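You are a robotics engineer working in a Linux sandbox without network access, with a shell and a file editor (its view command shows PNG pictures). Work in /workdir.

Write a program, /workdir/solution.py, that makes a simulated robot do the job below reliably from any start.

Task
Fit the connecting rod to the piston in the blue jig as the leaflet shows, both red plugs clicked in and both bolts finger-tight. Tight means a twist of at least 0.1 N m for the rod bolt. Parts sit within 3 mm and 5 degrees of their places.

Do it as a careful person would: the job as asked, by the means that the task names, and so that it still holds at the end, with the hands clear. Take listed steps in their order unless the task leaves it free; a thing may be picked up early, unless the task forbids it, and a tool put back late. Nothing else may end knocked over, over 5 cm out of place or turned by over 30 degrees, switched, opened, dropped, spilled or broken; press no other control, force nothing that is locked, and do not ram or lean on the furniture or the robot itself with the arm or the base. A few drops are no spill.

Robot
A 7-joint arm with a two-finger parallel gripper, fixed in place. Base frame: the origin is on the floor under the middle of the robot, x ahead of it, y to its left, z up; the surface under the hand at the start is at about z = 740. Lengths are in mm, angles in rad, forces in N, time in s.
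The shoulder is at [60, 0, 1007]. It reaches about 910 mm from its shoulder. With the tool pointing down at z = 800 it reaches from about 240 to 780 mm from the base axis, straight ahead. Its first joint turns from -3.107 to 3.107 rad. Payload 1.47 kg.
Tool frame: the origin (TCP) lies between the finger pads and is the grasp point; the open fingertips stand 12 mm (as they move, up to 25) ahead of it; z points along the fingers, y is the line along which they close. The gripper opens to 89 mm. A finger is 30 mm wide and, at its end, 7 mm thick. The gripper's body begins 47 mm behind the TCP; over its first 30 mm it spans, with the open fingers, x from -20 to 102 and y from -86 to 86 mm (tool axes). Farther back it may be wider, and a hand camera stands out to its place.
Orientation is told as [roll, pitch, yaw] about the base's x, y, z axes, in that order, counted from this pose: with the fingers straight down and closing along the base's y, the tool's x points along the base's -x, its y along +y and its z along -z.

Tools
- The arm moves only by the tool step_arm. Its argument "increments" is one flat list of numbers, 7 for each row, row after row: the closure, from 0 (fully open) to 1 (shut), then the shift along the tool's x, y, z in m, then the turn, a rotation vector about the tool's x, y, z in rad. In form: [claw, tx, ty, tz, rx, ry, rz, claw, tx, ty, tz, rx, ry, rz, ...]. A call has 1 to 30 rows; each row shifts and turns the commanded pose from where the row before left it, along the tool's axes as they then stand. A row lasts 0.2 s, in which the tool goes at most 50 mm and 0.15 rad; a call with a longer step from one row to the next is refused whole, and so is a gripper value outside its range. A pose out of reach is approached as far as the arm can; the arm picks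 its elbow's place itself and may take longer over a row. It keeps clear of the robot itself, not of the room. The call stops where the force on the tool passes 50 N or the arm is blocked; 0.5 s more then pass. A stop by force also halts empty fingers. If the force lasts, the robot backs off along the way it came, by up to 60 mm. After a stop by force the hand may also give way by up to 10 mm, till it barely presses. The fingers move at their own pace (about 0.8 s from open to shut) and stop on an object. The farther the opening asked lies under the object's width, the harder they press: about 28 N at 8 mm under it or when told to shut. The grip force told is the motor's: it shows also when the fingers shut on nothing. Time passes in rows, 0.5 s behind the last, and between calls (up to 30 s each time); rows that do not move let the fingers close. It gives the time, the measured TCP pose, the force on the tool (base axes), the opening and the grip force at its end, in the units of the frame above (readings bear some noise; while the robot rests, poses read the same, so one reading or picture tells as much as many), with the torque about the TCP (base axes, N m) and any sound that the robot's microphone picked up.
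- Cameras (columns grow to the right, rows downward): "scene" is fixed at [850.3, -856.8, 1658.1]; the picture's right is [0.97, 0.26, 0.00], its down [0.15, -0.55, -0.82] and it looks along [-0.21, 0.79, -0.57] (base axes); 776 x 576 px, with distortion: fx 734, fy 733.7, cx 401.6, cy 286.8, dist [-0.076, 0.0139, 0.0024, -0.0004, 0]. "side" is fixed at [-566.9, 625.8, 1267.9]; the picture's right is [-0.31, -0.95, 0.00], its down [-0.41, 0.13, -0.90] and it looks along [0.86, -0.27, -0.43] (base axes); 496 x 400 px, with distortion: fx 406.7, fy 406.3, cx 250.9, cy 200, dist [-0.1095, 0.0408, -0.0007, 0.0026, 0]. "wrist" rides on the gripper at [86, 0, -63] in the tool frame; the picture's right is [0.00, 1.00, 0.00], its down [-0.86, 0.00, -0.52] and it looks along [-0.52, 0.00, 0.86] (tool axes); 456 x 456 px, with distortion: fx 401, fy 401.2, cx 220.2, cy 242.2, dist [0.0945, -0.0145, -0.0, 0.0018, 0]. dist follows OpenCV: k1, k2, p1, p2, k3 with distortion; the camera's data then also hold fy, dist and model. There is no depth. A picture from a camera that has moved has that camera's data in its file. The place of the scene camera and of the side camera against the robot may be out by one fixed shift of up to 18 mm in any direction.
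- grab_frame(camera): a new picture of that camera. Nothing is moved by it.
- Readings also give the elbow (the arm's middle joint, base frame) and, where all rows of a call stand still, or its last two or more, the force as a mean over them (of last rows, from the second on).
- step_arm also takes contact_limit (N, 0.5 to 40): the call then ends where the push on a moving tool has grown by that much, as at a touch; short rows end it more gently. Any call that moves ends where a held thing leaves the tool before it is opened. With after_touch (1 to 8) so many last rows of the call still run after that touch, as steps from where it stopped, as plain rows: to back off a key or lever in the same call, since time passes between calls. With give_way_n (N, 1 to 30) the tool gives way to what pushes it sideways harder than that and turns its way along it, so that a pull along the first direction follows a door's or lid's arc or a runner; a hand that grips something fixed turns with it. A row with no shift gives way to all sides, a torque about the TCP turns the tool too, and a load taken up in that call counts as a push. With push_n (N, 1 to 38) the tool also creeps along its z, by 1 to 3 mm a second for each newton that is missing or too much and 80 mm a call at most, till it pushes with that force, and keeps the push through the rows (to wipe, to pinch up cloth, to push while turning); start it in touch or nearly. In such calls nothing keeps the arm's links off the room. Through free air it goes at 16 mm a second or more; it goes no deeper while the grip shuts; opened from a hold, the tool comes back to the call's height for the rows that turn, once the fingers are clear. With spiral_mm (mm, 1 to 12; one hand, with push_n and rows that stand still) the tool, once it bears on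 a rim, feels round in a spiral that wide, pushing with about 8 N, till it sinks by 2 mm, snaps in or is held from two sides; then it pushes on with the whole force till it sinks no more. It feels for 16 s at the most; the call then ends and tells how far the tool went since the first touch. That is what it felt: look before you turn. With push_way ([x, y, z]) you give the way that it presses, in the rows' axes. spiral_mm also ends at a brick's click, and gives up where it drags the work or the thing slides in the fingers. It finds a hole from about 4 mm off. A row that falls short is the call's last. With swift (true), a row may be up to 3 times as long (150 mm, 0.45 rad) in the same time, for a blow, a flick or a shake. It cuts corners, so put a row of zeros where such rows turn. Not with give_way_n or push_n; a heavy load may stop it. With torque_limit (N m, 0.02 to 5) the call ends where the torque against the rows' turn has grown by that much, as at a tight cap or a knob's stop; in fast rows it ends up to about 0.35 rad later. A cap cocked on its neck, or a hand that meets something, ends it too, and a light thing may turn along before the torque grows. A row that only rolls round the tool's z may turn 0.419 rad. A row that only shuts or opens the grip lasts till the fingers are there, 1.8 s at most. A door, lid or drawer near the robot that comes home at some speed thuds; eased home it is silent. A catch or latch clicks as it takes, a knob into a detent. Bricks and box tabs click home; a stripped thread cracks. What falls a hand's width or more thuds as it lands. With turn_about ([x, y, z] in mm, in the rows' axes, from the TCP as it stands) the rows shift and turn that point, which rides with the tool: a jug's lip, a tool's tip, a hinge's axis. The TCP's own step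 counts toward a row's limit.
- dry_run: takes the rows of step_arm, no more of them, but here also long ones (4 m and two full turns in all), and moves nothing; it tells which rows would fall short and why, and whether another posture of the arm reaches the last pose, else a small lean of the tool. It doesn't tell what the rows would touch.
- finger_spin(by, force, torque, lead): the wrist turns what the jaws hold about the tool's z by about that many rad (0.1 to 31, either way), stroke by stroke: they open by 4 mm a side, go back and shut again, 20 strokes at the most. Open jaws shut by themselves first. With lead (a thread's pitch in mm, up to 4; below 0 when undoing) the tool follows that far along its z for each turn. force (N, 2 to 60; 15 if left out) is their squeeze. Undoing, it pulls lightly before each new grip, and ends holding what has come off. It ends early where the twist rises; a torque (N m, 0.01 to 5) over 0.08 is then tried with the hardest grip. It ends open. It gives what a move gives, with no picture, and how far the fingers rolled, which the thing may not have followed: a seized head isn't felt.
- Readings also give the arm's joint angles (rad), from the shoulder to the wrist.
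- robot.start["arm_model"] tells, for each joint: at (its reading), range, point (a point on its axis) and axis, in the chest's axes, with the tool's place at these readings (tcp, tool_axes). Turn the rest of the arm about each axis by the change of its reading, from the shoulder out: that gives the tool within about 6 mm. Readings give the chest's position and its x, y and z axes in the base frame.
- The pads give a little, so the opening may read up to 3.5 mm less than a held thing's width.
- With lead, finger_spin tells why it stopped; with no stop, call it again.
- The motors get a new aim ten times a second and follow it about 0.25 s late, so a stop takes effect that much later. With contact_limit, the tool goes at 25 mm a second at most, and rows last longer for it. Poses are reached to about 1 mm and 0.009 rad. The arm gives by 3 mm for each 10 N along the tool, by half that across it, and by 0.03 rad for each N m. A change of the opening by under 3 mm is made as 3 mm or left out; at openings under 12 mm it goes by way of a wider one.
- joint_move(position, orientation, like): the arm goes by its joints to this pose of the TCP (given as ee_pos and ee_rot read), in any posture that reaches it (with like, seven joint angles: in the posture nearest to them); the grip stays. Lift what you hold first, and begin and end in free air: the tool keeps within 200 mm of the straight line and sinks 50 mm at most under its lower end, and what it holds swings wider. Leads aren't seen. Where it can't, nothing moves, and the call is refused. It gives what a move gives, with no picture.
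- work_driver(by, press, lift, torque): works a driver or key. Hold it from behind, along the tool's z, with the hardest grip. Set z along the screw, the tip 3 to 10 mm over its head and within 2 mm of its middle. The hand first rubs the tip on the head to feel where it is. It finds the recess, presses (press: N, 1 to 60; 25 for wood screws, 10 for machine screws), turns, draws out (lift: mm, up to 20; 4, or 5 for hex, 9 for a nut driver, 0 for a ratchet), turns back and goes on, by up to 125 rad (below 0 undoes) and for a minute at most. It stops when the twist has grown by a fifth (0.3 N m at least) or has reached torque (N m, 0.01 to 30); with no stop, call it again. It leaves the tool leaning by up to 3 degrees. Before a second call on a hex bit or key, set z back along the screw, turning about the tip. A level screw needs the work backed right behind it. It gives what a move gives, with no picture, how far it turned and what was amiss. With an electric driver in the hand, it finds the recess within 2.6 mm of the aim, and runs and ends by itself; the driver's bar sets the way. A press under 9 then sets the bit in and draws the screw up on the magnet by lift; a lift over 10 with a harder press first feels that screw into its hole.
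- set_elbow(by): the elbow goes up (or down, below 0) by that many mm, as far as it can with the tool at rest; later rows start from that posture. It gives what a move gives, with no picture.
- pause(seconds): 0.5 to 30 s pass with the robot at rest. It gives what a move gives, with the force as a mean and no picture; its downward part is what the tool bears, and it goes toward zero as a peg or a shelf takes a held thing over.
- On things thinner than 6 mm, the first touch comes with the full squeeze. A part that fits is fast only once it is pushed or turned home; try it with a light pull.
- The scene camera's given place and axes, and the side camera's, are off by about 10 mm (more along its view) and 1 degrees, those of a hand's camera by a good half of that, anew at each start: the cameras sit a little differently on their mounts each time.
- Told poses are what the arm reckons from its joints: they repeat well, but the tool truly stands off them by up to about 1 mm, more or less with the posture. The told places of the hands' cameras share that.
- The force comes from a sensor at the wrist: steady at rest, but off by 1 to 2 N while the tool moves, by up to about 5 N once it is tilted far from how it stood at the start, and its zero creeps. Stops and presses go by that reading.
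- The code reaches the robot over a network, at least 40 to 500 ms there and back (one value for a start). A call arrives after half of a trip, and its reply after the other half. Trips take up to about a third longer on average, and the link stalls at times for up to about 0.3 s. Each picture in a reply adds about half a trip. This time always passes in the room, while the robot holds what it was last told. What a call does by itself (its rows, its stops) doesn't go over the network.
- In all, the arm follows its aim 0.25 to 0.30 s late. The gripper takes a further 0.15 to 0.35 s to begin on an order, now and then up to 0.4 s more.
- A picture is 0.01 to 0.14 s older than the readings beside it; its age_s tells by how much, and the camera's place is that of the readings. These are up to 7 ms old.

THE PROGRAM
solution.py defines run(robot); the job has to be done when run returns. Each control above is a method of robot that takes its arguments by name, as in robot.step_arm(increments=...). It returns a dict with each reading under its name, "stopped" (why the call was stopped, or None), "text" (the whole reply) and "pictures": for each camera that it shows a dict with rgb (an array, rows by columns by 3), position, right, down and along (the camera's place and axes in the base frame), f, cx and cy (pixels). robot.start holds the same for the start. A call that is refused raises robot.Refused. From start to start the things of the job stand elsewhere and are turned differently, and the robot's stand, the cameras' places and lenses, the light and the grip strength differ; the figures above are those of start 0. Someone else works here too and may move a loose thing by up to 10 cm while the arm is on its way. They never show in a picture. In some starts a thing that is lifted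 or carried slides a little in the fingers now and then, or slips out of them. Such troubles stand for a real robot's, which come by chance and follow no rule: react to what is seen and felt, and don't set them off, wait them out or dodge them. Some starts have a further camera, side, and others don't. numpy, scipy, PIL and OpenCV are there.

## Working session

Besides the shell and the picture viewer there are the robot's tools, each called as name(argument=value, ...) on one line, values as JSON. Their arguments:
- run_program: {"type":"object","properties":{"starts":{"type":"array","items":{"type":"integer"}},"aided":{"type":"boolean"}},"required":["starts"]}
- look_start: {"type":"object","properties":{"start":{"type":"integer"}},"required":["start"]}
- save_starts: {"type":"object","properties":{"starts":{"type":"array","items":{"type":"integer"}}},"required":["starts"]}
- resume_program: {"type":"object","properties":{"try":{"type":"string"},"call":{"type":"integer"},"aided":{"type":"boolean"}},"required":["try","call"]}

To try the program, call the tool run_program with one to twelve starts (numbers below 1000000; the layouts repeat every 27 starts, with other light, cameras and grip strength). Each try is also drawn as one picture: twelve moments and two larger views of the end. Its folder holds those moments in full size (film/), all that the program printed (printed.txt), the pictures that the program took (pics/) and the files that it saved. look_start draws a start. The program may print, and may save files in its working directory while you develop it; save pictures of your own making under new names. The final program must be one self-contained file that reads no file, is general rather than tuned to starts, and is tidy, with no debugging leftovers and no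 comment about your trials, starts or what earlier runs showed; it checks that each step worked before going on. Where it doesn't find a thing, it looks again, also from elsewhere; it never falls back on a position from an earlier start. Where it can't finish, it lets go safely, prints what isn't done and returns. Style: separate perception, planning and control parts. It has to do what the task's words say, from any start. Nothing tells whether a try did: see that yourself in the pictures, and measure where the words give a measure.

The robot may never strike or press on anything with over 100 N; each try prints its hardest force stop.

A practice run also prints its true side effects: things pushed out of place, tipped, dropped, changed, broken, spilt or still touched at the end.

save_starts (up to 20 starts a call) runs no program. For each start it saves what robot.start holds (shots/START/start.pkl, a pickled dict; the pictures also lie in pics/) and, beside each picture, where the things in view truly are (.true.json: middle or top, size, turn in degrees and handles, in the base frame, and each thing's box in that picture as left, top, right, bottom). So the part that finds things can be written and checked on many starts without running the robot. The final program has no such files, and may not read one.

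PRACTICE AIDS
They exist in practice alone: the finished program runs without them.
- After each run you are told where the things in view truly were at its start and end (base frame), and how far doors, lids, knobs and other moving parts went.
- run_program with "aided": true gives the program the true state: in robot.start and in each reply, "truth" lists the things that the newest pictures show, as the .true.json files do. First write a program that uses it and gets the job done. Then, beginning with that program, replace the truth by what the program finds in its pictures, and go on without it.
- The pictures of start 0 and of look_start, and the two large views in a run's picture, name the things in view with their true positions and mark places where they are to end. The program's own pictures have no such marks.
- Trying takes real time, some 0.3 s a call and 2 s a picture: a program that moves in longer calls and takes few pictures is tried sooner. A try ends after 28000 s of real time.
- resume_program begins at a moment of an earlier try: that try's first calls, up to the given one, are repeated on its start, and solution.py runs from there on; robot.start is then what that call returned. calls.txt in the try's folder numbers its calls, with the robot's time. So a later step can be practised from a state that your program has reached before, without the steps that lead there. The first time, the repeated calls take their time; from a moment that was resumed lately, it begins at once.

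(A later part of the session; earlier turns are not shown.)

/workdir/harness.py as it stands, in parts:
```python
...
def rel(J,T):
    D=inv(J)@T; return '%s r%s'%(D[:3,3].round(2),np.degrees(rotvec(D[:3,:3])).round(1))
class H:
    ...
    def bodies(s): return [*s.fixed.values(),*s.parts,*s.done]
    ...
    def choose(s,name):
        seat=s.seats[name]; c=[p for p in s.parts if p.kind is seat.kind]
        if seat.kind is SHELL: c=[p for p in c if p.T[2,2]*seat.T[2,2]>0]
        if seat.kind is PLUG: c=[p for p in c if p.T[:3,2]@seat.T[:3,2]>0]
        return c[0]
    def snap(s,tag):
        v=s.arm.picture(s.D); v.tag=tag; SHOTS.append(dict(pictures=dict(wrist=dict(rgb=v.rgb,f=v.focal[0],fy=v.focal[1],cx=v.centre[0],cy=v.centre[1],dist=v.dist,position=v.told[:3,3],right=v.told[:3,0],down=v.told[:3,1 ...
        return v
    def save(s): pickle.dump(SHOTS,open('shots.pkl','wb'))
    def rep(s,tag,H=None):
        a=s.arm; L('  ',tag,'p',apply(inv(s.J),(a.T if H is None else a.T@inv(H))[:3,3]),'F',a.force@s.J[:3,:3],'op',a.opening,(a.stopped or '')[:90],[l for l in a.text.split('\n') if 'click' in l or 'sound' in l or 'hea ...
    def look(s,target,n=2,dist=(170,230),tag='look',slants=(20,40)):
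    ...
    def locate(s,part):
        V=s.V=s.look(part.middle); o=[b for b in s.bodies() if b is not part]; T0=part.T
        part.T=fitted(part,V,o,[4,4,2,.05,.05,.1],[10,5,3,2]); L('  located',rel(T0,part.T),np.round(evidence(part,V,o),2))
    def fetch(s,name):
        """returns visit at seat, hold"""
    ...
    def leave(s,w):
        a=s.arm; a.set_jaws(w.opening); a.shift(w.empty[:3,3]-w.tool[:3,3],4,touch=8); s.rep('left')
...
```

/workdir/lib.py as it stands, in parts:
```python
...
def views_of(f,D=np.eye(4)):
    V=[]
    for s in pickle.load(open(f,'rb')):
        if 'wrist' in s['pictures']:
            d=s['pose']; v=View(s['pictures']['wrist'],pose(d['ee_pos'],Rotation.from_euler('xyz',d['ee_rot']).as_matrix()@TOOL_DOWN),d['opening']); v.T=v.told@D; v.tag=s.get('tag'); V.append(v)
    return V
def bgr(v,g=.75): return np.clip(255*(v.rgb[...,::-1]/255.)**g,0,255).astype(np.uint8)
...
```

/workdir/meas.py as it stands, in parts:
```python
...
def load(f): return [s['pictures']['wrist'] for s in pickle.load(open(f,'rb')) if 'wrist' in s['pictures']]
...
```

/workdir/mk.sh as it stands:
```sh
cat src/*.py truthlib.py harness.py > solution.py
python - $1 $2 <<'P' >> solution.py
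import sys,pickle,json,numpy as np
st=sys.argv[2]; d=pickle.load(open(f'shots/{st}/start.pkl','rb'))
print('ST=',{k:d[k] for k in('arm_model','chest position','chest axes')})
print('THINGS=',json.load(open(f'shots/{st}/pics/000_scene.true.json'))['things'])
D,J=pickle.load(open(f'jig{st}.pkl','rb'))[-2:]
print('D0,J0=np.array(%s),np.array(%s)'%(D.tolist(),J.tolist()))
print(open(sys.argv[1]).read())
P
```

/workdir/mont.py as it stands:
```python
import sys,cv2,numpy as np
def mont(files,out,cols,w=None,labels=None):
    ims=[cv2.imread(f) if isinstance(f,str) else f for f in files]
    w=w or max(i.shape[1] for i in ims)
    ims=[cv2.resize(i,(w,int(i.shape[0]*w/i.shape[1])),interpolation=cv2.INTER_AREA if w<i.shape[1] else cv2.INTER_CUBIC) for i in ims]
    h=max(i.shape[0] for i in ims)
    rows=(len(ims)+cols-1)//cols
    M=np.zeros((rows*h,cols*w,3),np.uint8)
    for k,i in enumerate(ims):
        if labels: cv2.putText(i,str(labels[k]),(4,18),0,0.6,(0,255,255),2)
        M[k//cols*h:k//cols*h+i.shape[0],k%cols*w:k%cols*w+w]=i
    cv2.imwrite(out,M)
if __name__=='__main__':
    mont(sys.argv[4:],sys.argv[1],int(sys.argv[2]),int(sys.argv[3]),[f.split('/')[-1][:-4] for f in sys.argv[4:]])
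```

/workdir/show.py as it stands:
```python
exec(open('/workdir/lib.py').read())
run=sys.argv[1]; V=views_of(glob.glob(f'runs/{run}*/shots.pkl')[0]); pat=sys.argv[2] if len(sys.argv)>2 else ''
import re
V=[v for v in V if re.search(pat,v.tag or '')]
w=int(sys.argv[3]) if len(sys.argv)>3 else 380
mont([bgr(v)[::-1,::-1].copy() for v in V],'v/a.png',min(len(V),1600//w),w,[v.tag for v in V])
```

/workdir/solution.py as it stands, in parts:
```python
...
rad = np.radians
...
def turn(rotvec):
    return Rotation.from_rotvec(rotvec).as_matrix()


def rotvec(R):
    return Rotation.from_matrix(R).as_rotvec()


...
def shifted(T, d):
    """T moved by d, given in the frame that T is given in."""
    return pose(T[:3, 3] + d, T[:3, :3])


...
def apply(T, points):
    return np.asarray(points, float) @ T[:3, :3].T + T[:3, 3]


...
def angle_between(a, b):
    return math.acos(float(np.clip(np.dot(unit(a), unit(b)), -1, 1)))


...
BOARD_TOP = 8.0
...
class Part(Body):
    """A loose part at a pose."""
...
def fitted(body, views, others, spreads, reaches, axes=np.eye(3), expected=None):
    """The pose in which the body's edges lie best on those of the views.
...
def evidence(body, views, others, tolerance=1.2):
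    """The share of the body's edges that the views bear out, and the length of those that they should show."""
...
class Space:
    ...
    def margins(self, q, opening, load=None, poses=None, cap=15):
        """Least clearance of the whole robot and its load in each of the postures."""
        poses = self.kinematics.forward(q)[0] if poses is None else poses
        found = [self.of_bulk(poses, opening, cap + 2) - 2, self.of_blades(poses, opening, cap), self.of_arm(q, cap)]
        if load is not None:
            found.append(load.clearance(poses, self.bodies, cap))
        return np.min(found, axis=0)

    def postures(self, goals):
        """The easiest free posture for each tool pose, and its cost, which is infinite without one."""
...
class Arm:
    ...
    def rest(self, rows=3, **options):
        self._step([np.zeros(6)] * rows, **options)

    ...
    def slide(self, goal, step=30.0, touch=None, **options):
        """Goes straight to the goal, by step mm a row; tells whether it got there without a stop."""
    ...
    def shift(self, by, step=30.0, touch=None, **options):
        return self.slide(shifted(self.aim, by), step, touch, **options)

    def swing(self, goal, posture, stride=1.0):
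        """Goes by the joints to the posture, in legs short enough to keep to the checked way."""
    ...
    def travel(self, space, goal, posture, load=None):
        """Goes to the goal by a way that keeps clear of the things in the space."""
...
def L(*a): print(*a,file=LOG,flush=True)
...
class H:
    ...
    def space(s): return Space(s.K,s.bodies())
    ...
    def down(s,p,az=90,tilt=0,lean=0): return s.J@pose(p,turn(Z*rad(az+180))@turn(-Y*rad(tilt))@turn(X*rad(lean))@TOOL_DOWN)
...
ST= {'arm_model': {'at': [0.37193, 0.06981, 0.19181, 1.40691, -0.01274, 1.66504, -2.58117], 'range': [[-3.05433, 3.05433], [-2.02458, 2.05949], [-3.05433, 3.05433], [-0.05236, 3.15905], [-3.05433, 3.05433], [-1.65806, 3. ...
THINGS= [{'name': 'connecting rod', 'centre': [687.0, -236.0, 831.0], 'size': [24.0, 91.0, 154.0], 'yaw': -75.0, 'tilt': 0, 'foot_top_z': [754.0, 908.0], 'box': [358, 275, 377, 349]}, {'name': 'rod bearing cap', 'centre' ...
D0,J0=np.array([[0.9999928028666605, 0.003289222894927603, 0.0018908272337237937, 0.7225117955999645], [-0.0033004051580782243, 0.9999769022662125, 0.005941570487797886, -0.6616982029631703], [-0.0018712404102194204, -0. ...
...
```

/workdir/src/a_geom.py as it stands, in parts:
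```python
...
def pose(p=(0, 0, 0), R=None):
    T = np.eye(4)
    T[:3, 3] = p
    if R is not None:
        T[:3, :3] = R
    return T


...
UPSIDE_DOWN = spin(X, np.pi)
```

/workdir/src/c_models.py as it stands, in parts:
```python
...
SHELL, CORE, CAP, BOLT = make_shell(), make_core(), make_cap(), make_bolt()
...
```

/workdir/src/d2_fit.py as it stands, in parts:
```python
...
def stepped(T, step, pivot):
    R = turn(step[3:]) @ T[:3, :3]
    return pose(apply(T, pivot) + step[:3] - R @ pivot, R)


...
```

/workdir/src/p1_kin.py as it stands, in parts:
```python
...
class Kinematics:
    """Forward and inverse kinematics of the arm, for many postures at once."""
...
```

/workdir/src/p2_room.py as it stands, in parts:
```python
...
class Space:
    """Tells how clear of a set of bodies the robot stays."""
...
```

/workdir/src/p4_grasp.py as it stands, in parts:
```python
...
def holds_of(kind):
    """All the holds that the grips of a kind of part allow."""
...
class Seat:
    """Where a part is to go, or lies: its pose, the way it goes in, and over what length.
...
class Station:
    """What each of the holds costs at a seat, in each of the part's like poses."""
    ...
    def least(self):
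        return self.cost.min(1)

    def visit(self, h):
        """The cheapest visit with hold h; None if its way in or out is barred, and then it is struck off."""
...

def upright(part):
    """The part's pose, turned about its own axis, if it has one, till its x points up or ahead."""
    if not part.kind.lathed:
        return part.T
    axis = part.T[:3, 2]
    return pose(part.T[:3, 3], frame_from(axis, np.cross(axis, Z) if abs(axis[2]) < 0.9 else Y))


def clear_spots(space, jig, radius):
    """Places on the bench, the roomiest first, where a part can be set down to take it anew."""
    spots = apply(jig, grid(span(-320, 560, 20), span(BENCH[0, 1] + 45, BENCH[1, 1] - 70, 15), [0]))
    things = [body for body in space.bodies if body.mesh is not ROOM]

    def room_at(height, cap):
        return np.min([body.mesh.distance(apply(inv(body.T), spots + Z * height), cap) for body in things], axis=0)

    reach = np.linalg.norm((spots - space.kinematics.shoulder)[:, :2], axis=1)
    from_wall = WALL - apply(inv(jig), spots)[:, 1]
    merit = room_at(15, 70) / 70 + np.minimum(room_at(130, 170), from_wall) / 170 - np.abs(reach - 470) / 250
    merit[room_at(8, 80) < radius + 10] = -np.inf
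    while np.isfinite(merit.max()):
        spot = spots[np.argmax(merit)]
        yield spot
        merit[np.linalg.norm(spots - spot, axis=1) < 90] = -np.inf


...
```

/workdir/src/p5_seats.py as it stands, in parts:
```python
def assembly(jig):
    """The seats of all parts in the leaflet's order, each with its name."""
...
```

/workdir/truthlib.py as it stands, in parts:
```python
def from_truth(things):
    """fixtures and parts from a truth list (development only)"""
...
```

```bash
cd /workdir; cat > e13.py <<'E'
def run(robot):
    s=H(robot,ST,D0,J0,THINGS); a=s.arm; rng=np.random.default_rng(0)
    def e(tag):
        b=a.T; a.rest(2); L('  %-10s'%tag,(b[:3,3]-a.aim[:3,3]),(a.T[:3,3]-a.aim[:3,3]),(rotvec(a.T[:3,:3]@a.aim[:3,:3].T)*1000).round(1))
    n=0
    while n<5:
        G=s.down([rng.uniform(-100,100),-80,340],rng.choice([0,180,-90,-45]),rng.uniform(-20,20),rng.uniform(-15,15)); q,c=s.space().postures(G[None]); q=q[0]
        if not np.isfinite(c[0]) or s.space().margins(q[None],88.)[0]<14: continue
        n+=1; L(n,q)
        a.travel(s.space(),G,q); e('jump')
        a.swing(shifted(G,[.5,0,0]),a.q); e('jump .5')
        a.swing(shifted(G,[.5,-.7,0]),a.q); e('jump .7')
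        a.shift(-Z*20,1.5,touch=5); e('down touch')
        a.shift(Z*20,4); e('up')
        a.shift(X*.6); e('x .6')
        a.shift(-Z*100,5,touch=12); e('down100')
        a.swing(a.aim,a.q); e('rejump')
        a.shift(Z*100,30); e('up100')
E
sh mk.sh e13.py 1; python -c "exec(open('solution.py').read())"
```

```text
(no output)
```

run_program(starts=[1])

```text
start 1: the program ran to its end; ended at 154 s after 99 calls; force stops 0; side effects: none; picture: runs/021_start1/film.png
truly, at the start (base frame, mm): connecting rod middle [687.0, -236.0, 831.0], turned -75.0 degrees; rod bearing cap middle [507.0, -143.0, 757.0], turned -137.0 degrees; bare piston middle [636.0, -90.0, 790.0], turned -90.0 degrees; gudgeon pin middle [584.0, 182.0, 761.0], turned -88.0 degrees; bearing shell middle [753.0, -464.0, 753.0], turned 173.0 degrees; bearing shell middle [678.0, -453.0, 753.0], turned -98.0 degrees; yellow transit core middle [604.0, -482.0, 768.0], turned 36.0 degrees; dowel sleeve middle [515.0, -11.0, 748.0], turned -128.0 degrees; dowel sleeve middle [516.0, 146.0, 756.0], turned -11.0 degrees; red pin plug middle [600.0, 108.0, 767.0], turned 79.0 degrees; red pin plug middle [520.0, -362.0, 767.0], turned 84.0 degrees; rod bolt middle [700.0, 167.0, 755.0], turned 76.0 degrees; rod bolt middle [671.0, 121.0, 755.0], turned 138.0 degrees; rod leaflet middle [623.0, 454.0, 873.0], turned -95.0 degrees
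truly, at the end (base frame, mm): connecting rod middle [687.0, -236.0, 831.0], turned -75.0 degrees; rod bearing cap middle [507.0, -143.0, 757.0], turned -137.0 degrees; bare piston middle [636.0, -90.0, 790.0], turned -90.0 degrees; gudgeon pin middle [584.0, 182.0, 761.0], turned -88.0 degrees; bearing shell middle [753.0, -464.0, 753.0], turned 173.0 degrees; bearing shell middle [678.0, -453.0, 753.0], turned -98.0 degrees; yellow transit core middle [604.0, -482.0, 768.0], turned 36.0 degrees; dowel sleeve middle [515.0, -11.0, 748.0], turned -128.0 degrees; dowel sleeve middle [516.0, 146.0, 756.0], turned -11.0 degrees; red pin plug middle [600.0, 108.0, 767.0], turned 79.0 degrees; red pin plug middle [520.0, -362.0, 767.0], turned 84.0 degrees; rod bolt middle [700.0, 167.0, 755.0], turned 76.0 degrees; rod bolt middle [671.0, 121.0, 755.0], turned 138.0 degrees; orange rod stand middle [696.0, -233.0, 816.0], turned -75.0 degrees; wide parts board middle [620.0, 110.0, 759.0], turned -94.0 degrees
```

```bash
cd /workdir; cat runs/021_start1/log.txt
```

```text
1 [-0.18  0.03  0.    1.73 -0.29  1.28 -1.69]
  jump       [0.39 1.19 0.31] [ 0.59 -0.11  0.41] [ 2.1  1.2 -1.8]
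  jump .5    [0.09 0.09 0.41] [0.09 0.09 0.41] [ 2.1  1.2 -1.8]
  jump .7    [ 0.29 -0.31  0.41] [ 0.39 -0.31  0.41] [ 2.1  1.2 -1.8]
  down touch [-0.21 -0.61 -0.59] [-0.11 -0.61 -0.39] [ 2.1  1.2 -1.8]
  up         [-0.61 -0.11 -0.69] [-0.61 -0.11 -0.89] [ 2.1  1.2 -1.8]
  x .6       [-0.21  0.29 -0.59] [-0.31  0.19 -0.59] [ 2.1  1.2 -1.8]
  down100    [-1.31 -0.71 -1.29] [-1.01 -0.51 -0.89] [ 2.1  1.2 -1.8]
  rejump     [ 0.09 -0.51  0.21] [-0.01 -0.51  0.01] [ 2.1  1.2 -1.8]
  up100      [0.09 0.09 0.21] [ 0.19 -0.11  0.11] [ 2.1  1.2 -1.8]
2 [-0.37 -0.07  0.    1.87  0.29  1.13  2.64]
  jump       [ 0.02 -0.56 -0.06] [ 0.12 -0.36 -0.06] [2.5 1.1 3.6]
  jump .5    [-0.38 -0.36 -0.06] [-0.38 -0.36 -0.06] [2.5 1.1 3.6]
  jump .7    [-0.38  0.34 -0.06] [-0.38  0.34 -0.06] [2.5 1.1 3.6]
  down touch [-0.18  0.24  0.74] [-0.18  0.14  0.84] [2.5 1.1 3.6]
  up         [-0.18  0.14  1.04] [-0.18  0.24  0.64] [2.5 1.1 3.6]
  x .6       [0.12 0.54 0.54] [0.02 0.24 0.64] [2.5 1.1 3.6]
  down100    [ 0.32 -0.26  0.84] [ 0.22 -0.56  1.44] [2.5 1.1 3.6]
  rejump     [-0.08 -0.56  0.24] [-0.08 -0.56  0.44] [2.5 1.1 3.6]
  up100      [-0.38 -0.16 -0.06] [-0.18 -0.06 -0.16] [2.5 1.1 3.6]
3 [ 0.17  0.45  0.    1.12  2.85 -1.38  0.23]
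  jump       [-0.55 -0.71  0.52] [-0.75 -0.71  0.72] [-1.8 -2.1 -4.5]
  jump .5    [ 0.15 -0.11 -0.28] [ 0.15 -0.11 -0.28] [-1.8 -2.1 -4.5]
  jump .7    [ 0.15  0.59 -0.28] [ 0.15  0.59 -0.28] [-1.8 -2.1 -4.5]
  down touch [-0.95 -0.41  0.82] [-0.95 -0.41  0.92] [-1.8 -2.1 -4.5]
  up         [-1.15 -0.11  0.82] [-1.15 -0.11  0.72] [-1.8 -2.1 -4.5]
  x .6       [-0.85  0.09  0.62] [-0.75  0.09  0.72] [-1.8 -2.1 -4.5]
  down100    [-0.55  0.39  0.72] [-0.45  0.39  1.12] [-1.8 -4.1 -4.5]
  rejump     [-0.55  0.69 -0.08] [-0.45  0.69  0.02] [-1.8 -2.1 -4.5]
  up100      [-0.35 -0.31  0.02] [-0.25 -0.41  0.32] [-1.8 -2.1 -4.5]
4 [-0.37  0.04  0.    1.7   0.25  1.32  1.93]
  jump       [-0.28 -0.33  0.94] [-0.28 -0.13  0.94] [-2.3 -4.9  0.1]
  jump .5    [ 0.12 -0.03 -0.06] [ 0.02 -0.23  0.04] [-2.3 -4.9  0.1]
  jump .7    [ 0.42 -0.43 -0.06] [ 0.42 -0.33 -0.06] [-2.3 -4.9  0.1]
  down touch [-0.38 -0.23 -0.36] [-0.48 -0.23 -0.26] [-2.3 -4.9  0.1]
  up         [-0.58  0.07  0.04] [-0.68  0.17 -0.16] [-2.3 -4.9  0.1]
  x .6       [-1.28  0.17 -0.16] [-1.28  0.17 -0.16] [-2.3 -4.9  0.1]
  down100    [-1.58 -0.93  0.54] [-1.58 -1.03  0.74] [-2.3 -4.9  0.1]
  rejump     [ 0.22 -0.13 -0.06] [ 0.22 -0.13  0.04] [-2.3 -4.9  0.1]
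  up100      [-0.28  0.17 -0.26] [-0.28  0.07 -0.16] [-1.  -0.8  1.1]
5 [-0.09 -0.14  0.    1.94 -0.04  1.09  1.49]
  jump       [ 0.26 -0.22  0.41] [ 0.26 -0.32  0.41] [-0.1 -2.7 -3.2]
  jump .5    [-0.24 -0.32  0.41] [-0.24 -0.32  0.41] [-0.1 -2.7 -3.2]
  jump .7    [ 0.06 -0.62  0.31] [ 0.06 -0.52  0.31] [-0.1 -2.7 -3.2]
  down touch [-0.44 -0.32 -0.29] [-0.34 -0.42  0.01] [-0.1 -2.7 -3.2]
  up         [-0.64  0.08  0.31] [-0.54  0.08  0.21] [-0.1 -2.7 -3.2]
  x .6       [-1.14  0.08  0.21] [-1.14 -0.02  0.21] [-0.1 -2.7 -3.2]
  down100    [0.16 0.58 1.11] [0.16 0.58 1.11] [-0.1 -2.7 -3.2]
  rejump     [ 0.26 -0.52  0.11] [ 0.26 -0.42  0.11] [-0.1 -2.7 -3.2]
  up100      [-0.54 -0.42  0.51] [-0.34 -0.52  0.31] [-0.1 -2.7 -3.2]
```

```bash
cd /workdir; rm -f v/a.png; python - <<'E'
exec(open('/workdir/lib.py').read())
D,J=pickle.load(open('jig1.pkl','rb'))
V=[v for v in views_of('runs/019_start1/shots.pkl',D) if 'sleeve ' in v.tag and v.tag!='sleeve left']
mont([bgr(v)[300:456,150:306][::-1,::-1].copy() for v in V],'v/a.png',5,312,[v.tag for v in V])
E
```

```text
(no output)
```

View /workdir/v/a.png

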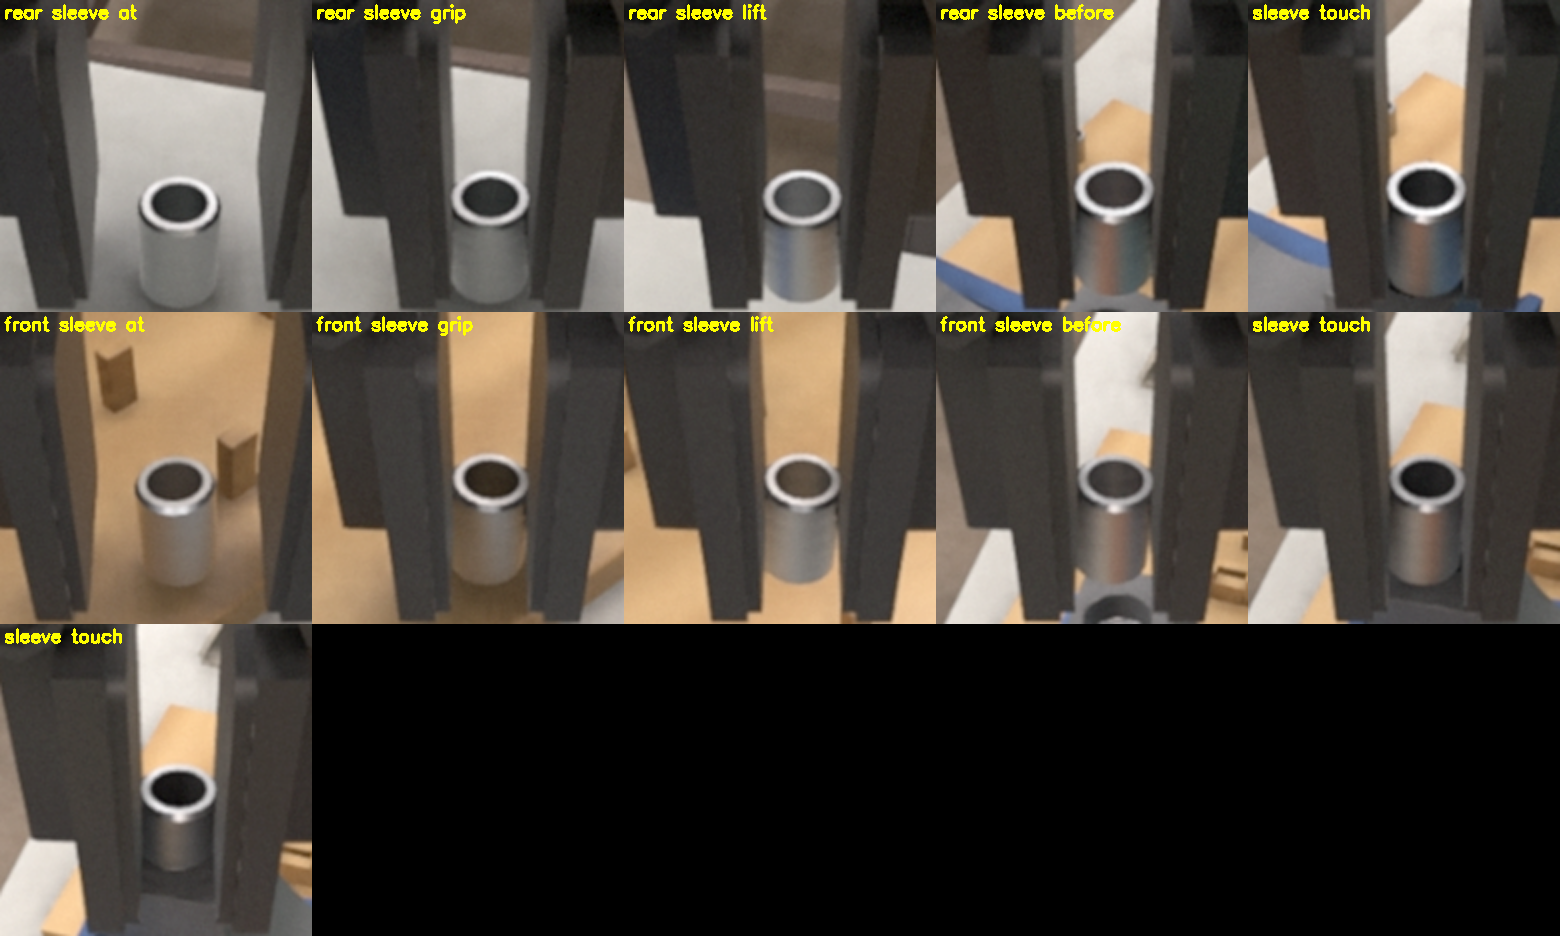

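```bash
cd /workdir; cat >> harness.py <<'E'
def insert(s,w,name,push=6,beyond=3,touch=4,tol=2.5):
    a=s.arm; seat=s.seats[name]
    short=lambda: (w.tool[:3,3]-a.T[:3,3])@seat.way
    a.slide(shifted(w.tool,seat.way*(beyond+w.gap)),1.2,touch=touch); s.rep(name+' short %.1f'%short(),w.hold); s.snap(name+' touch')
    if short()>tol:
        a.rest(5,push_n=push,spiral_mm=3,push_way=(seat.way@a.aim[:3,:3]).tolist()); a.aim=a.T; s.rep('spiral short %.1f'%short(),w.hold); s.snap(name+' touch')
E
cat > e14.py <<'E'
def run(robot):
    s=H(robot,ST,D0,J0,THINGS,('rod','pin','left plug','right plug')); a=s.arm; R=J0[:3,0]
    try:
        a.shift(Z*3)
        for n in ('rear sleeve','front sleeve'):
            w=s.fetch(n); insert(s,w,n); s.leave(w); s.snap(n+' left')
        for n in ('lower shell','core','upper shell','cap'):
            w=s.fetch(n); insert(s,w,n,tol=2.5 if n=='cap' else 99); s.leave(w); s.snap(n+' left')
            V=s.look(apply(J0,[0,0,200]),2,(140,170),n+' check',(40,60)); p=s.done[-1]
            T=fitted(p,V,s.bodies()[:-1],[3,3,3,.1,.1,.1],[8,4,2]); L('  ends at',rel(p.T,T),np.round(evidence(Part(p.kind,T),V,s.bodies()[:-1]),2))
    finally: s.save()
E
sh mk.sh e14.py 1; python -c "exec(open('solution.py').read())"; sed -n 96,106p runs/019_start1/calls.txt
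```

```text
96 190.5 s joint_move
97 194.3 s step_arm
98 195.3 s step_arm
99 195.4 s grab_frame
100 196.8 s step_arm
101 197.9 s step_arm
102 197.9 s grab_frame
103 200.6 s step_arm
104 201.6 s step_arm
105 201.7 s grab_frame
106 203.5 s joint_move
```

```bash
cd /workdir; sed -n 107,124p runs/019_start1/calls.txt
```

```text
107 210.2 s step_arm
108 212.0 s step_arm
109 213.0 s step_arm
110 213.1 s grab_frame
111 213.9 s step_arm
112 219.7 s step_arm
113 220.7 s step_arm
114 220.8 s grab_frame
115 238.0 s step_arm
116 239.1 s step_arm
117 239.1 s grab_frame
118 240.4 s step_arm
119 242.4 s step_arm
120 243.6 s step_arm
121 245.0 s step_arm
122 252.2 s step_arm
123 254.0 s step_arm
124 256.4 s joint_move
```

resume_program(try="019_start1", call=124)

```text
start 1: the program crashed; ended at 523 s after 157 calls; force stops 0; side effects: none; picture: runs/022_start1/film.png
truly, at the start (base frame, mm): connecting rod middle [687.0, -236.0, 831.0], turned -75.0 degrees; rod bearing cap middle [507.0, -143.0, 757.0], turned -137.0 degrees; bare piston middle [636.0, -90.0, 790.0], turned -90.0 degrees; gudgeon pin middle [584.0, 182.0, 761.0], turned -88.0 degrees; bearing shell middle [753.0, -464.0, 753.0], turned 173.0 degrees; bearing shell middle [678.0, -453.0, 753.0], turned -98.0 degrees; yellow transit core middle [604.0, -482.0, 768.0], turned 36.0 degrees; dowel sleeve middle [515.0, -11.0, 748.0], turned -128.0 degrees; dowel sleeve middle [516.0, 146.0, 756.0], turned -11.0 degrees; red pin plug middle [600.0, 108.0, 767.0], turned 79.0 degrees; red pin plug middle [520.0, -362.0, 767.0], turned 84.0 degrees; rod bolt middle [700.0, 167.0, 755.0], turned 76.0 degrees; rod bolt middle [671.0, 121.0, 755.0], turned 138.0 degrees; rod leaflet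 middle [623.0, 454.0, 873.0], turned -95.0 degrees
truly, at the end (base frame, mm): connecting rod middle [636.0, -90.0, 859.0], turned 89.0 degrees; rod bearing cap middle [507.0, -143.0, 757.0], turned -137.0 degrees; bare piston middle [636.0, -89.0, 790.0], turned -91.0 degrees; gudgeon pin middle [636.0, -89.0, 801.0], turned 89.0 degrees; bearing shell middle [510.0, -251.0, 753.0], turned -150.0 degrees; bearing shell middle [678.0, -453.0, 753.0], turned -98.0 degrees; yellow transit core middle [604.0, -482.0, 768.0], turned 36.0 degrees; dowel sleeve middle [672.0, -90.0, 937.0], turned 126.0 degrees; dowel sleeve middle [600.0, -90.0, 937.0], turned -55.0 degrees; red pin plug middle [636.0, -126.0, 801.0], turned -1.0 degrees; rod bolt middle [698.0, 167.0, 755.0], turned 138.0 degrees; rod bolt middle [670.0, 120.0, 755.0], turned -159.0 degrees; narrow parts board middle [610.0, -363.0, 753.0], turned -89.0 degrees; orange rod stand middle [696.0, -233.0, 816.0], turned -75.0 degrees; wide parts board middle [620.0, 110.0, 759.0], turned -94.0 degrees
Traceback (most recent call last):
  File "solution.py", line 1452, in run
    w=s.fetch(n); insert(s,w,n,tol=2.5 if n=='cap' else 99); s.leave(w); s.snap(n+' left')
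                  ~~~~~~^^^^^^^^^^^^^^^^^^^^^^^^^^^^^^^^^^^
  File "solution.py", line 1439, in insert
    a.slide(shifted(w.tool,seat.way*(beyond+w.gap)),1.2,touch=touch); s.rep(name+' short %.1f'%short(),w.hold); s.snap(name+' touch')
                    ^^^^^^
AttributeError: 'NoneType' object has no attribute 'tool'
```

```bash
cd /workdir; cat runs/022_start1/log.txt | cut -c1-150; rm -f v/a.png; python show.py 022 '(shell|core|cap) (touch|check)' 320
```

```text
  located [ 0.09 -0.44 -0.82] r[ 0.  -1.1 -0.6] [  0.46 141.35]
rear sleeve pick [ -79.73 -120.92   33.39] r[ 68.6 165.3  -0.6] open 24.4 
   at p [ -79.99 -120.6    33.64] F [-0.1 -0.2  0.4] op 24.5  []
  at fit [-0.17 -0.11 -0.12] r[0.2 1.3 0.1]
  off centre -0.28651683521820215
   grip p [ -79.49 -121.4    33.74] F [-0.12 -0.26  0.48] op 11.6  []
   lift p [ -79.91 -121.25   73.54] F [-0.2  0.   0.2] op 11.6  []
  in hand [ 1.2  -0.09 -1.34 -0.32  4.84  0.03] [ 0.57 94.35]
  put [  0.79  36.99 222.56] r[173.6  46.1  -2. ] gap 0 open 19.4
  jig seen [0.31 0.35 0.07] servo [ 0.03  0.24 -0.09]
   rear sleeve short 5.7 p [ -0.97  36.24 201.92] F [-0.8 -0.3  0.2] op 11.6 stopped in row 17: the force on the tool changed by as much as was asked;
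   spiral short -0.5 p [  0.03  35.52 195.71] F [-1.29 -1.21  4.48] op 11.6 stopped in row 5: it sank and bears again, or is held from two sides; the 
   left p [  1.51  36.39 266.07] F [-0.2  0.   0.1] op 19.7  []
  located [-0.74 -0.06 -0.73] r[ 3.  -1.  -2.8] [  0.56 134.69]
front sleeve pick [-239.23 -125.26   41.84] r[-164.   -67.8    3.1] open 24.4 
   at p [-239.58 -125.74   40.95] F [-0.3  0.1  0. ] op 24.8  []
  at fit [0.15 0.21 0.25] r[-1.  -0.  -0.1]
  off centre -0.6799025468804472
   grip p [-239.18 -125.84   40.85] F [-0.32 -0.04 -0.06] op 11.6  []
   lift p [-239.4  -125.58   81.05] F [-0.3  0.  -0.1] op 11.6  []
  in hand [-0.33 -0.09  0.35  0.01  1.6   0.03] [ 0.46 95.61]
  put [ -6.06 -36.87 222.43] r[-179.2   -0.2    0.9] gap 1.5 open 19.4
  jig seen [ 0.25 -0.13 -0.04] servo [-0.23  0.21  0.55]
   front sleeve short 5.0 p [ -0.46 -36.21 202.54] F [-0.7 -0.3  0.3] op 11.6 stopped in row 16: the force on the tool changed by as much as was asked
   spiral short -1.3 p [ -0.45 -35.76 196.27] F [-0.75 -1.69  4.38] op 11.6 stopped in row 5: it sank and bears again, or is held from two sides; the 
   left p [ -6.51 -36.8  265.48] F [-0.2 -0.2 -0.1] op 19.7  []
  located [0.23 0.27 0.22] r[ 0.3 -0.  -0.2] [  0.52 308.33]
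lower shell pick [372.88 107.7   31.72] r[-107.7  -95.6  -44.8] open 65.8 stage
   at p [372.68 107.87  32.56] F [ 1.  -1.5  2.7] op 65.6  []
  at fit [ 0.06 -0.06  0.33] r[ 0.2 -0.  -0. ]
  off centre -0.02603003932262904
   grip p [372.98 107.57  32.46] F [ 1.21 -1.48  2.5 ] op 52.4  []
   lift p [373.05 108.03  71.36] F [ 1.6 -1.2  2. ] op 52.4  []
  in hand [-0.92 -0.8   0.48  0.24 -0.02 -0.03] [  0.46 168.56]
  put [ 160.08 -135.64   33.98] r[-101.  -100.7  -41.5] gap 0 open 65.8
   set down p [ 160.07 -126.73   25.91] F [ 1.  -1.7  2.8] op 52.4 stopped in row 22: the force on the tool changed by as much as was asked; the comma
   left p [ 160.1  -167.84   65.14] F [ 1.2 -1.4  2.2] op 66.0  []
  located [ 0.48 -0.16  0.71] r[0.  0.1 0.2] [  0.66 326.14]
lower shell pick [ 177.91 -126.36   25.75] r[-180.     0.5   -0.1] open 36.7 stage
   at p [ 177.89 -126.52   25.75] F [-0.3 -0.3  0.1] op 37.1  []
  at fit [ 0.05 -0.02 -0.13] r[-0.3 -0.  -0.1]
  off centre -0.04764740607531025
   grip p [ 177.89 -126.42   25.95] F [-0.33 -0.38  0.29] op 23.5  []
   lift p [ 177.57 -126.07   66.55] F [-0.2 -0.3 -0.3] op 23.5  []
  in hand [-0.86  0.23  0.24  0.31 -0.58  0.53] [  0.55 111.15]
  put [ 175.61 -117.98   26.91] r[-173.7  -46.8    0.6] gap 0 open 36.7
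   set down p [ 160.52 -126.43   25.19] F [-0.1 -0.4  0.7] op 23.5 stopped in row 22: the force on the tool changed by as much as was asked; the comma
   left p [ 176.19 -117.86   71.05] F [-0.1 -0.5  0. ] op 36.7  []
  located [ 0.11 -1.57 -0.23] r[-0.1  0.3  0.1] [  0.6  332.11]
lower shell pick [ 143.51 -136.11   25.97] r[-173.5  -46.4    0.3] open 36.7 stage
   at p [ 143.38 -135.67   26.03] F [-0.3 -0.4  0.3] op 36.7  []
  at fit [-0.08 -0.07 -0.17] r[ 0.  -0.3  0.1]
  off centre 0.5126992549406479
   grip p [ 143.28 -135.77   26.03] F [-0.28 -0.39  0.37] op 23.5  []
   lift p [ 143.95 -136.11   66.33] F [-0.3 -0.4 -0.1] op 23.5  []
  in hand [-0.31  0.21  0.25  0.13 -0.22  0.22] [  0.61 192.47]
  put [ 144.5  -136.11   26.7 ] r[-173.4  -46.7    0.1] gap 0 open 36.7
   set down p [ 160.53 -126.58   25.6 ] F [-0.6 -0.6  0.8] op 23.5 stopped in row 22: the force on the tool changed by as much as was asked; the comma
   left p [ 144.56 -135.91   70.83] F [-0.4 -0.4  0. ] op 36.7  []Traceback (most recent call last):
  File "/workdir/show.py", line 6, in <module>
    mont([bgr(v)[::-1,::-1].copy() for v in V],'v/a.png',min(len(V),1600//w),w,[v.tag for v in V])
    ~~~~^^^^^^^^^^^^^^^^^^^^^^^^^^^^^^^^^^^^^^^^^^^^^^^^^^^^^^^^^^^^^^^^^^^^^^^^^^^^^^^^^^^^^^^^^^
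  File "/workdir/mont.py", line 6, in mont
    h=max(i.shape[0] for i in ims)
ValueError: max() iterable argument is empty
```

```bash
cd /workdir; cat > t9.py <<'E'
exec(open('/workdir/lib.py').read())
st=1
K=Kinematics(pickle.load(open(f'shots/{st}/start.pkl','rb'))); jig,fixed,parts=from_truth(json.load(open(f'shots/{st}/pics/000_scene.true.json'))['things'])
seats=assembly(jig); done=[Part(s.kind,s.T) for n,s in list(seats.items())[:6]]
space=Space(K,[*fixed.values(),*done]); H=holds_of(SHELL)
src=Seat(SHELL,jig@pose([160,-126,26.4])@UPSIDE_DOWN)
A,B=Station(space,src,H),Station(space,seats['lower shell'],H)
tot=H.cost+A.least+B.least
for h in np.argsort(tot)[:8]:
    T=H.T[h]; print(h,T[:3,3],T[:3,2],'hold %.1f pick %.1f put %.1f'%(H.cost[h],A.least[h],B.least[h]),A.visit(h) is not None,B.visit(h) is not None)
print(np.sort(H.cost+A.least)[:3],np.sort(H.cost+B.least)[:3])
for h in np.argsort(H.cost+B.least)[:4]: T=H.T[h]; print(h,T[:3,3],T[:3,2],H.cost[h],A.least[h],B.least[h])
E
python t9.py
```

```text
849 [ 0.   -0.    0.47] [0. 0. 1.] hold 1.0 pick 0.5 put 1.1 True True
794 [ 0.   -0.    0.47] [0. 0. 1.] hold 1.0 pick 0.5 put 1.1 True True
1432 [  2.95   0.   -12.27] [-0.71  0.    0.71] hold 1.1 pick 1.2 put inf True True
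1433 [ 0.12  0.   -9.44] [-0.71  0.    0.71] hold 1.1 pick 1.2 put inf True True
1434 [ 11.44   0.   -15.09] [-0.71  0.    0.71] hold 1.6 pick 1.1 put inf True True
1435 [  8.61   0.   -12.27] [-0.71  0.    0.71] hold 1.1 pick 1.2 put inf True True
1436 [ 5.78  0.   -9.44] [-0.71  0.    0.71] hold 1.1 pick 1.2 put inf True True
1437 [ 2.95  0.   -6.61] [-0.71  0.    0.71] hold 1.1 pick 1.2 put inf True True
[0.36 0.36 0.47] [1.24 1.24 2.07]
850 [ 0.   -0.    1.47] [0. 0. 1.] 1.4210834563210752e-16 inf 1.2418861150741576
795 [ 0.   -0.    1.47] [0. 0. 1.] 1.4210834563210752e-16 inf 1.2418861150741576
794 [ 0.   -0.    0.47] [0. 0. 1.] 0.9883545293105871 0.454662794483437 1.079843783378601
849 [ 0.   -0.    0.47] [0. 0. 1.] 0.9883545293105871 0.4546627944834356 1.079843783378601
```

```bash
cd /workdir; python - <<'E'
s=open('src/p4_grasp.py').read()
a=s.index('def upright(part)'); b=s.index('def clear_spots')
up=s[a:b]; open('src/p4_grasp.py','w').write(s[:a]+s[b:])
open('src/d2_fit.py','a').write(up+'''def settled(part, bench):
    """The part's pose set exactly on the bench or on a board, if it nearly lies so."""
    kind, T = part.kind, upright(part)
    for up in [(rest @ S)[2, :3] for rest in kind.rests for S in kind.alike]:
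        if angle_between(up, T[2, :3]) < rad(4):
            rested = stepped(T, np.concatenate([np.zeros(3), np.cross(T[:3, :3] @ up, Z)]), kind.mesh.middle)
            above = apply(rested, kind.mesh.corners)[:, 2].min() - bench - np.array([0, BOARD_TOP])
            if np.abs(above).min() < 2:
                return shifted(rested, -Z * min(above, key=abs))
    return T


''')
s=open('harness.py').read()
s=s.replace("[10,5,3,2]); L('  located'","[10,5,3,2]); part.T=settled(part,s.J[2,3]); T0=upright(Part(part.kind,T0)); L('  located'")
open('harness.py','w').write(s)
s=open('e14.py').read()
s=s.replace("'right plug')); a=s.arm;","'right plug','rear sleeve','front sleeve')); a=s.arm;")
a=s.index("        a.shift(Z*3)"); b=s.index("        for n in ('lower")
s=s[:a]+"        p=s.choose('lower shell'); p.T=J0@pose([160.5,-126.5,26.4],turn(Z*rad(-60)))@UPSIDE_DOWN\n"+s[b:]
s=s.replace("        p=s.choose('lower shell'); p.T=J0@pose([160.5,-126.5,26.4],turn(Z*rad(-60)))@UPSIDE_DOWN\n","        p=s.choose('lower shell'); p.T=pose([510.5,-250.6,741+26.4],turn(Z*rad(-150)))@UPSIDE_DOWN\n")
open('e14.py','w').write(s)
E
sh mk.sh e14.py 1; python -c "exec(open('solution.py').read())"; tail -2 runs/022_start1/calls.txt
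```

```text
280 520.2 s step_arm
281 523.2 s step_arm
```

resume_program(try="022_start1", call=281)

```text
start 1: the program ran to its end; ended at 809 s after 170 calls; force stops 0; side effects: none; picture: runs/023_start1/film.png
truly, at the start (base frame, mm): connecting rod middle [687.0, -236.0, 831.0], turned -75.0 degrees; rod bearing cap middle [507.0, -143.0, 757.0], turned -137.0 degrees; bare piston middle [636.0, -90.0, 790.0], turned -90.0 degrees; gudgeon pin middle [584.0, 182.0, 761.0], turned -88.0 degrees; bearing shell middle [753.0, -464.0, 753.0], turned 173.0 degrees; bearing shell middle [678.0, -453.0, 753.0], turned -98.0 degrees; yellow transit core middle [604.0, -482.0, 768.0], turned 36.0 degrees; dowel sleeve middle [515.0, -11.0, 748.0], turned -128.0 degrees; dowel sleeve middle [516.0, 146.0, 756.0], turned -11.0 degrees; red pin plug middle [600.0, 108.0, 767.0], turned 79.0 degrees; red pin plug middle [520.0, -362.0, 767.0], turned 84.0 degrees; rod bolt middle [700.0, 167.0, 755.0], turned 76.0 degrees; rod bolt middle [671.0, 121.0, 755.0], turned 138.0 degrees; rod leaflet middle [623.0, 454.0, 873.0], turned -95.0 degrees
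truly, at the end (base frame, mm): connecting rod middle [636.0, -90.0, 859.0], turned 90.0 degrees; rod bearing cap middle [637.0, -90.0, 953.0], turned -90.0 degrees; bare piston middle [636.0, -89.0, 790.0], turned -91.0 degrees; gudgeon pin middle [636.0, -89.0, 801.0], turned 89.0 degrees; bearing shell middle [507.0, -191.0, 753.0], turned 133.0 degrees; bearing shell middle [633.0, -90.0, 945.0], turned -90.0 degrees; yellow transit core middle [636.0, -90.0, 933.0], turned 90.0 degrees; dowel sleeve middle [673.0, -90.0, 937.0], turned 126.0 degrees; dowel sleeve middle [600.0, -90.0, 937.0], turned -54.0 degrees; red pin plug middle [637.0, -52.0, 801.0], turned 179.0 degrees; red pin plug middle [636.0, -126.0, 801.0], turned -1.0 degrees; rod bolt middle [698.0, 167.0, 755.0], turned 138.0 degrees; rod bolt middle [670.0, 120.0, 755.0], turned -159.0 degrees; orange rod stand middle [696.0, -233.0, 816.0], turned -75.0 degrees; wide parts board middle [620.0, 110.0, 759.0], turned -94.0 degrees; narrow parts board middle [610.0, -363.0, 753.0], turned -89.0 degrees
```

```bash
cd /workdir; cat runs/023_start1/log.txt | cut -c1-110; rm -f v/a.png; python show.py 023 '(shell|core|cap) (touch|check)' 320
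```

```text
  located [ 0.71 -1.04  0.02] r[ 0.  -0.  -6.3] [  0.02 347.06]
lower shell pick [ 162.04 -126.29   25.79] r[171.1  55.9  -0.2] open 36.7 
   at p [ 161.89 -126.3    25.98] F [-0.4 -0.7  0.1] op 36.7  []
  at fit [ 0.31 -0.12  0.49] r[-1.1  0.8 -1.2]
  off centre 0.5226532323160773
   grip p [ 161.99 -126.3    26.28] F [-0.42 -0.66  0.11] op 0.0  []
   lift p [ 162.47 -125.94   66.08] F [-0.3 -0.5 -0.1] op 0.0  []
  in hand [-1.49  0.   -0.22 -0.3   0.85  0.32] [ 0.14 96.14]
  put [  0.14  -0.25 201.1 ] r[-127.7 -125.1   -0.7] gap 4.5 open 31.7
  jig seen [-0.06  0.01  0.09] servo [0.49 0.16 0.32]
   lower shell short -3.8 p [ -0.21   0.96 196.92] F [-0.3 -0.7  0.8] op 0.0 stopped in row 8: the force on th
   left p [  0.2   -0.14 242.52] F [-0.3 -0.5  0. ] op 32.0  []
  ends at [-0.35  0.18  2.38] r[-2.9  0.6  0.2] [  0.35 290.41]
  located [ 0.    0.31 -0.47] r[-0.3  0.  -0. ] [  0.4  502.45]
core pick [387.4  -36.46  51.05] r[-165.8  -53.2  -21.6] open 44.6 
   at p [387.28 -36.52  51.23] F [-0.3 -0.9  0.5] op 44.9  []
  at fit [ 0.19  0.02 -0.16] r[ 0.2  0.3 -2.5]
  off centre 0.10601500703892293
   grip p [387.48 -36.42  50.93] F [-0.17 -0.87  0.55] op 32.0  []
   lift p [387.46 -36.77  91.73] F [-0.2 -0.6  0.2] op 32.0  []
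  in hand [  0.42  -0.25  -0.17  -0.49 -24.34   0.9 ] [  0.21 358.97]
  put [ -0.19   1.02 220.24] r[125.7 125.8  -2.3] gap 0 open 39.6
  jig seen [-0.1  -0.08 -0.2 ] servo [ 0.16  0.51 -0.33]
   core short 2.3 p [  0.41  -0.94 198.17] F [-0.4  1.5  0.6] op 32.0 stopped in row 7: the force on the tool 
   left p [ -0.14   1.29 268.02] F [-0.3 -0.5  0. ] op 40.1  []
  ends at [ 4.07 -0.07  0.14] r[ 0.3  0.  -1.4] [  0.5 626.3]
  located [-0.6  0.4  0.2] r[-0.  -0.   0.5] [  0.42 229.55]
upper shell pick [361.09  30.59  44.3 ] r[-127.4 -111.5  -16.6] open 36.7 
   at p [360.58  30.41  43.99] F [-0.2 -0.8  0.6] op 36.7  []
  at fit [ 0.22 -0.52 -1.02] r[-0.9 -0.  -0.3]
  off centre 0.39216715913750394
   grip p [360.68  30.41  44.39] F [-0.2  -0.87  0.79] op 23.5  []
   lift p [360.95  30.66  84.19] F [-0.  -0.8  0.4] op 23.5  []
  in hand [-0.62  0.   -0.25 -0.24  0.98  0.1 ] [ 0.77 91.06]
  put [ -0.01 -11.86 249.56] r[-118.4 -119.2  -16.8] gap 7.5 open 31.7
  jig seen [-0.05  0.2   0.33] servo [-0.09  0.43  0.37]
   upper shell short -5.7 p [  0.45   0.48 198.2 ] F [-0.  -1.4  1.1] op 23.5 stopped in row 6: the force on t
   left p [  0.55 -23.58 288.25] F [ 0.  -0.9  0.8] op 32.0  []
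  ends at [ 0.68 -0.13  0.8 ] r[ 1.1 -0.9  1.7] [  0.38 201.58]
  located [ 0.04 -0.1  -0.15] r[ 0.   0.  -0.1] [  0.52 542.94]
cap pick [  52.84 -129.11   51.99] r[167.5  65.7  -0.2] open 37.0 
   at p [  53.14 -128.79   52.39] F [-0.2 -0.2  0.1] op 37.1  []
  at fit [-0.05 -0.1   0.22] r[0.2 0.3 0. ]
  off centre -0.007699478525152292
   grip p [  53.14 -128.79   52.39] F [-0.28 -0.24  0.22] op 24.1  []
   lift p [  53.31 -129.53   92.1 ] F [-0.2 -0.4 -2.1] op 24.1  []
  in hand [-0.34 -0.02  0.65 -0.08 -0.43 -0.04] [  0.56 271.42]
  put [ -0.22   0.73 251.2 ] r[126.9 127.    0.1] gap 3 open 32.0
  jig seen [0.11 0.31 0.52] servo [-0.36  0.15  0.02]
   cap short -1.4 p [  0.38   0.11 198.22] F [-0.2 -0.4 -1.4] op 24.1 stopped in row 6: the force on the tool 
   left p [  0.01   0.83 295.72] F [-0.2 -0.2 -0.1] op 32.0  []
  ends at [ 0.2   0.45 -0.51] r[ 0.   0.1 -0.1] [  0.6  502.49]
```

```bash
cd /workdir; sed -n 282,292p runs/023_start1/calls.txt; sed -i 's/\[510.5,-250.6,741+26.4\],turn(Z\*rad(-150))/[507.5,-190.6,741+26.4],turn(Z*rad(133))/' e14.py; sh mk.sh e14.py 1
```

```text
282 525.4 s step_arm
283 527.2 s joint_move
284 528.3 s step_arm
285 528.3 s grab_frame
286 531.0 s joint_move
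287 533.6 s joint_move
288 534.6 s step_arm
289 534.7 s grab_frame
290 537.5 s step_arm
291 539.6 s joint_move
292 541.7 s joint_move
```

resume_program(try="023_start1", call=288)

```text
start 1: the program ran to its end; ended at 846 s after 174 calls; force stops 0; side effects: none; picture: runs/024_start1/film.png
truly, at the start (base frame, mm): connecting rod middle [687.0, -236.0, 831.0], turned -75.0 degrees; rod bearing cap middle [507.0, -143.0, 757.0], turned -137.0 degrees; bare piston middle [636.0, -90.0, 790.0], turned -90.0 degrees; gudgeon pin middle [584.0, 182.0, 761.0], turned -88.0 degrees; bearing shell middle [753.0, -464.0, 753.0], turned 173.0 degrees; bearing shell middle [678.0, -453.0, 753.0], turned -98.0 degrees; yellow transit core middle [604.0, -482.0, 768.0], turned 36.0 degrees; dowel sleeve middle [515.0, -11.0, 748.0], turned -128.0 degrees; dowel sleeve middle [516.0, 146.0, 756.0], turned -11.0 degrees; red pin plug middle [600.0, 108.0, 767.0], turned 79.0 degrees; red pin plug middle [520.0, -362.0, 767.0], turned 84.0 degrees; rod bolt middle [700.0, 167.0, 755.0], turned 76.0 degrees; rod bolt middle [671.0, 121.0, 755.0], turned 138.0 degrees; rod leaflet middle [623.0, 454.0, 873.0], turned -95.0 degrees
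truly, at the end (base frame, mm): connecting rod middle [636.0, -90.0, 859.0], turned 91.0 degrees; rod bearing cap middle [637.0, -89.0, 954.0], turned -89.0 degrees; bare piston middle [636.0, -89.0, 790.0], turned -91.0 degrees; gudgeon pin middle [636.0, -90.0, 801.0], turned 89.0 degrees; bearing shell middle [477.0, -183.0, 752.0], turned -29.0 degrees; bearing shell middle [636.0, -91.0, 941.0], turned -89.0 degrees; yellow transit core middle [630.0, -502.0, 767.0], turned 19.0 degrees; dowel sleeve middle [673.0, -89.0, 937.0], turned 131.0 degrees; red pin plug middle [637.0, -52.0, 801.0], turned 179.0 degrees; red pin plug middle [636.0, -126.0, 801.0], turned -1.0 degrees; rod bolt middle [698.0, 167.0, 755.0], turned 138.0 degrees; rod bolt middle [670.0, 120.0, 755.0], turned -159.0 degrees; orange rod stand middle [696.0, -233.0, 816.0], turned -75.0 degrees; wide parts board middle [620.0, 110.0, 759.0], turned -94.0 degrees; narrow parts board middle [610.0, -363.0, 753.0], turned -89.0 degrees
```

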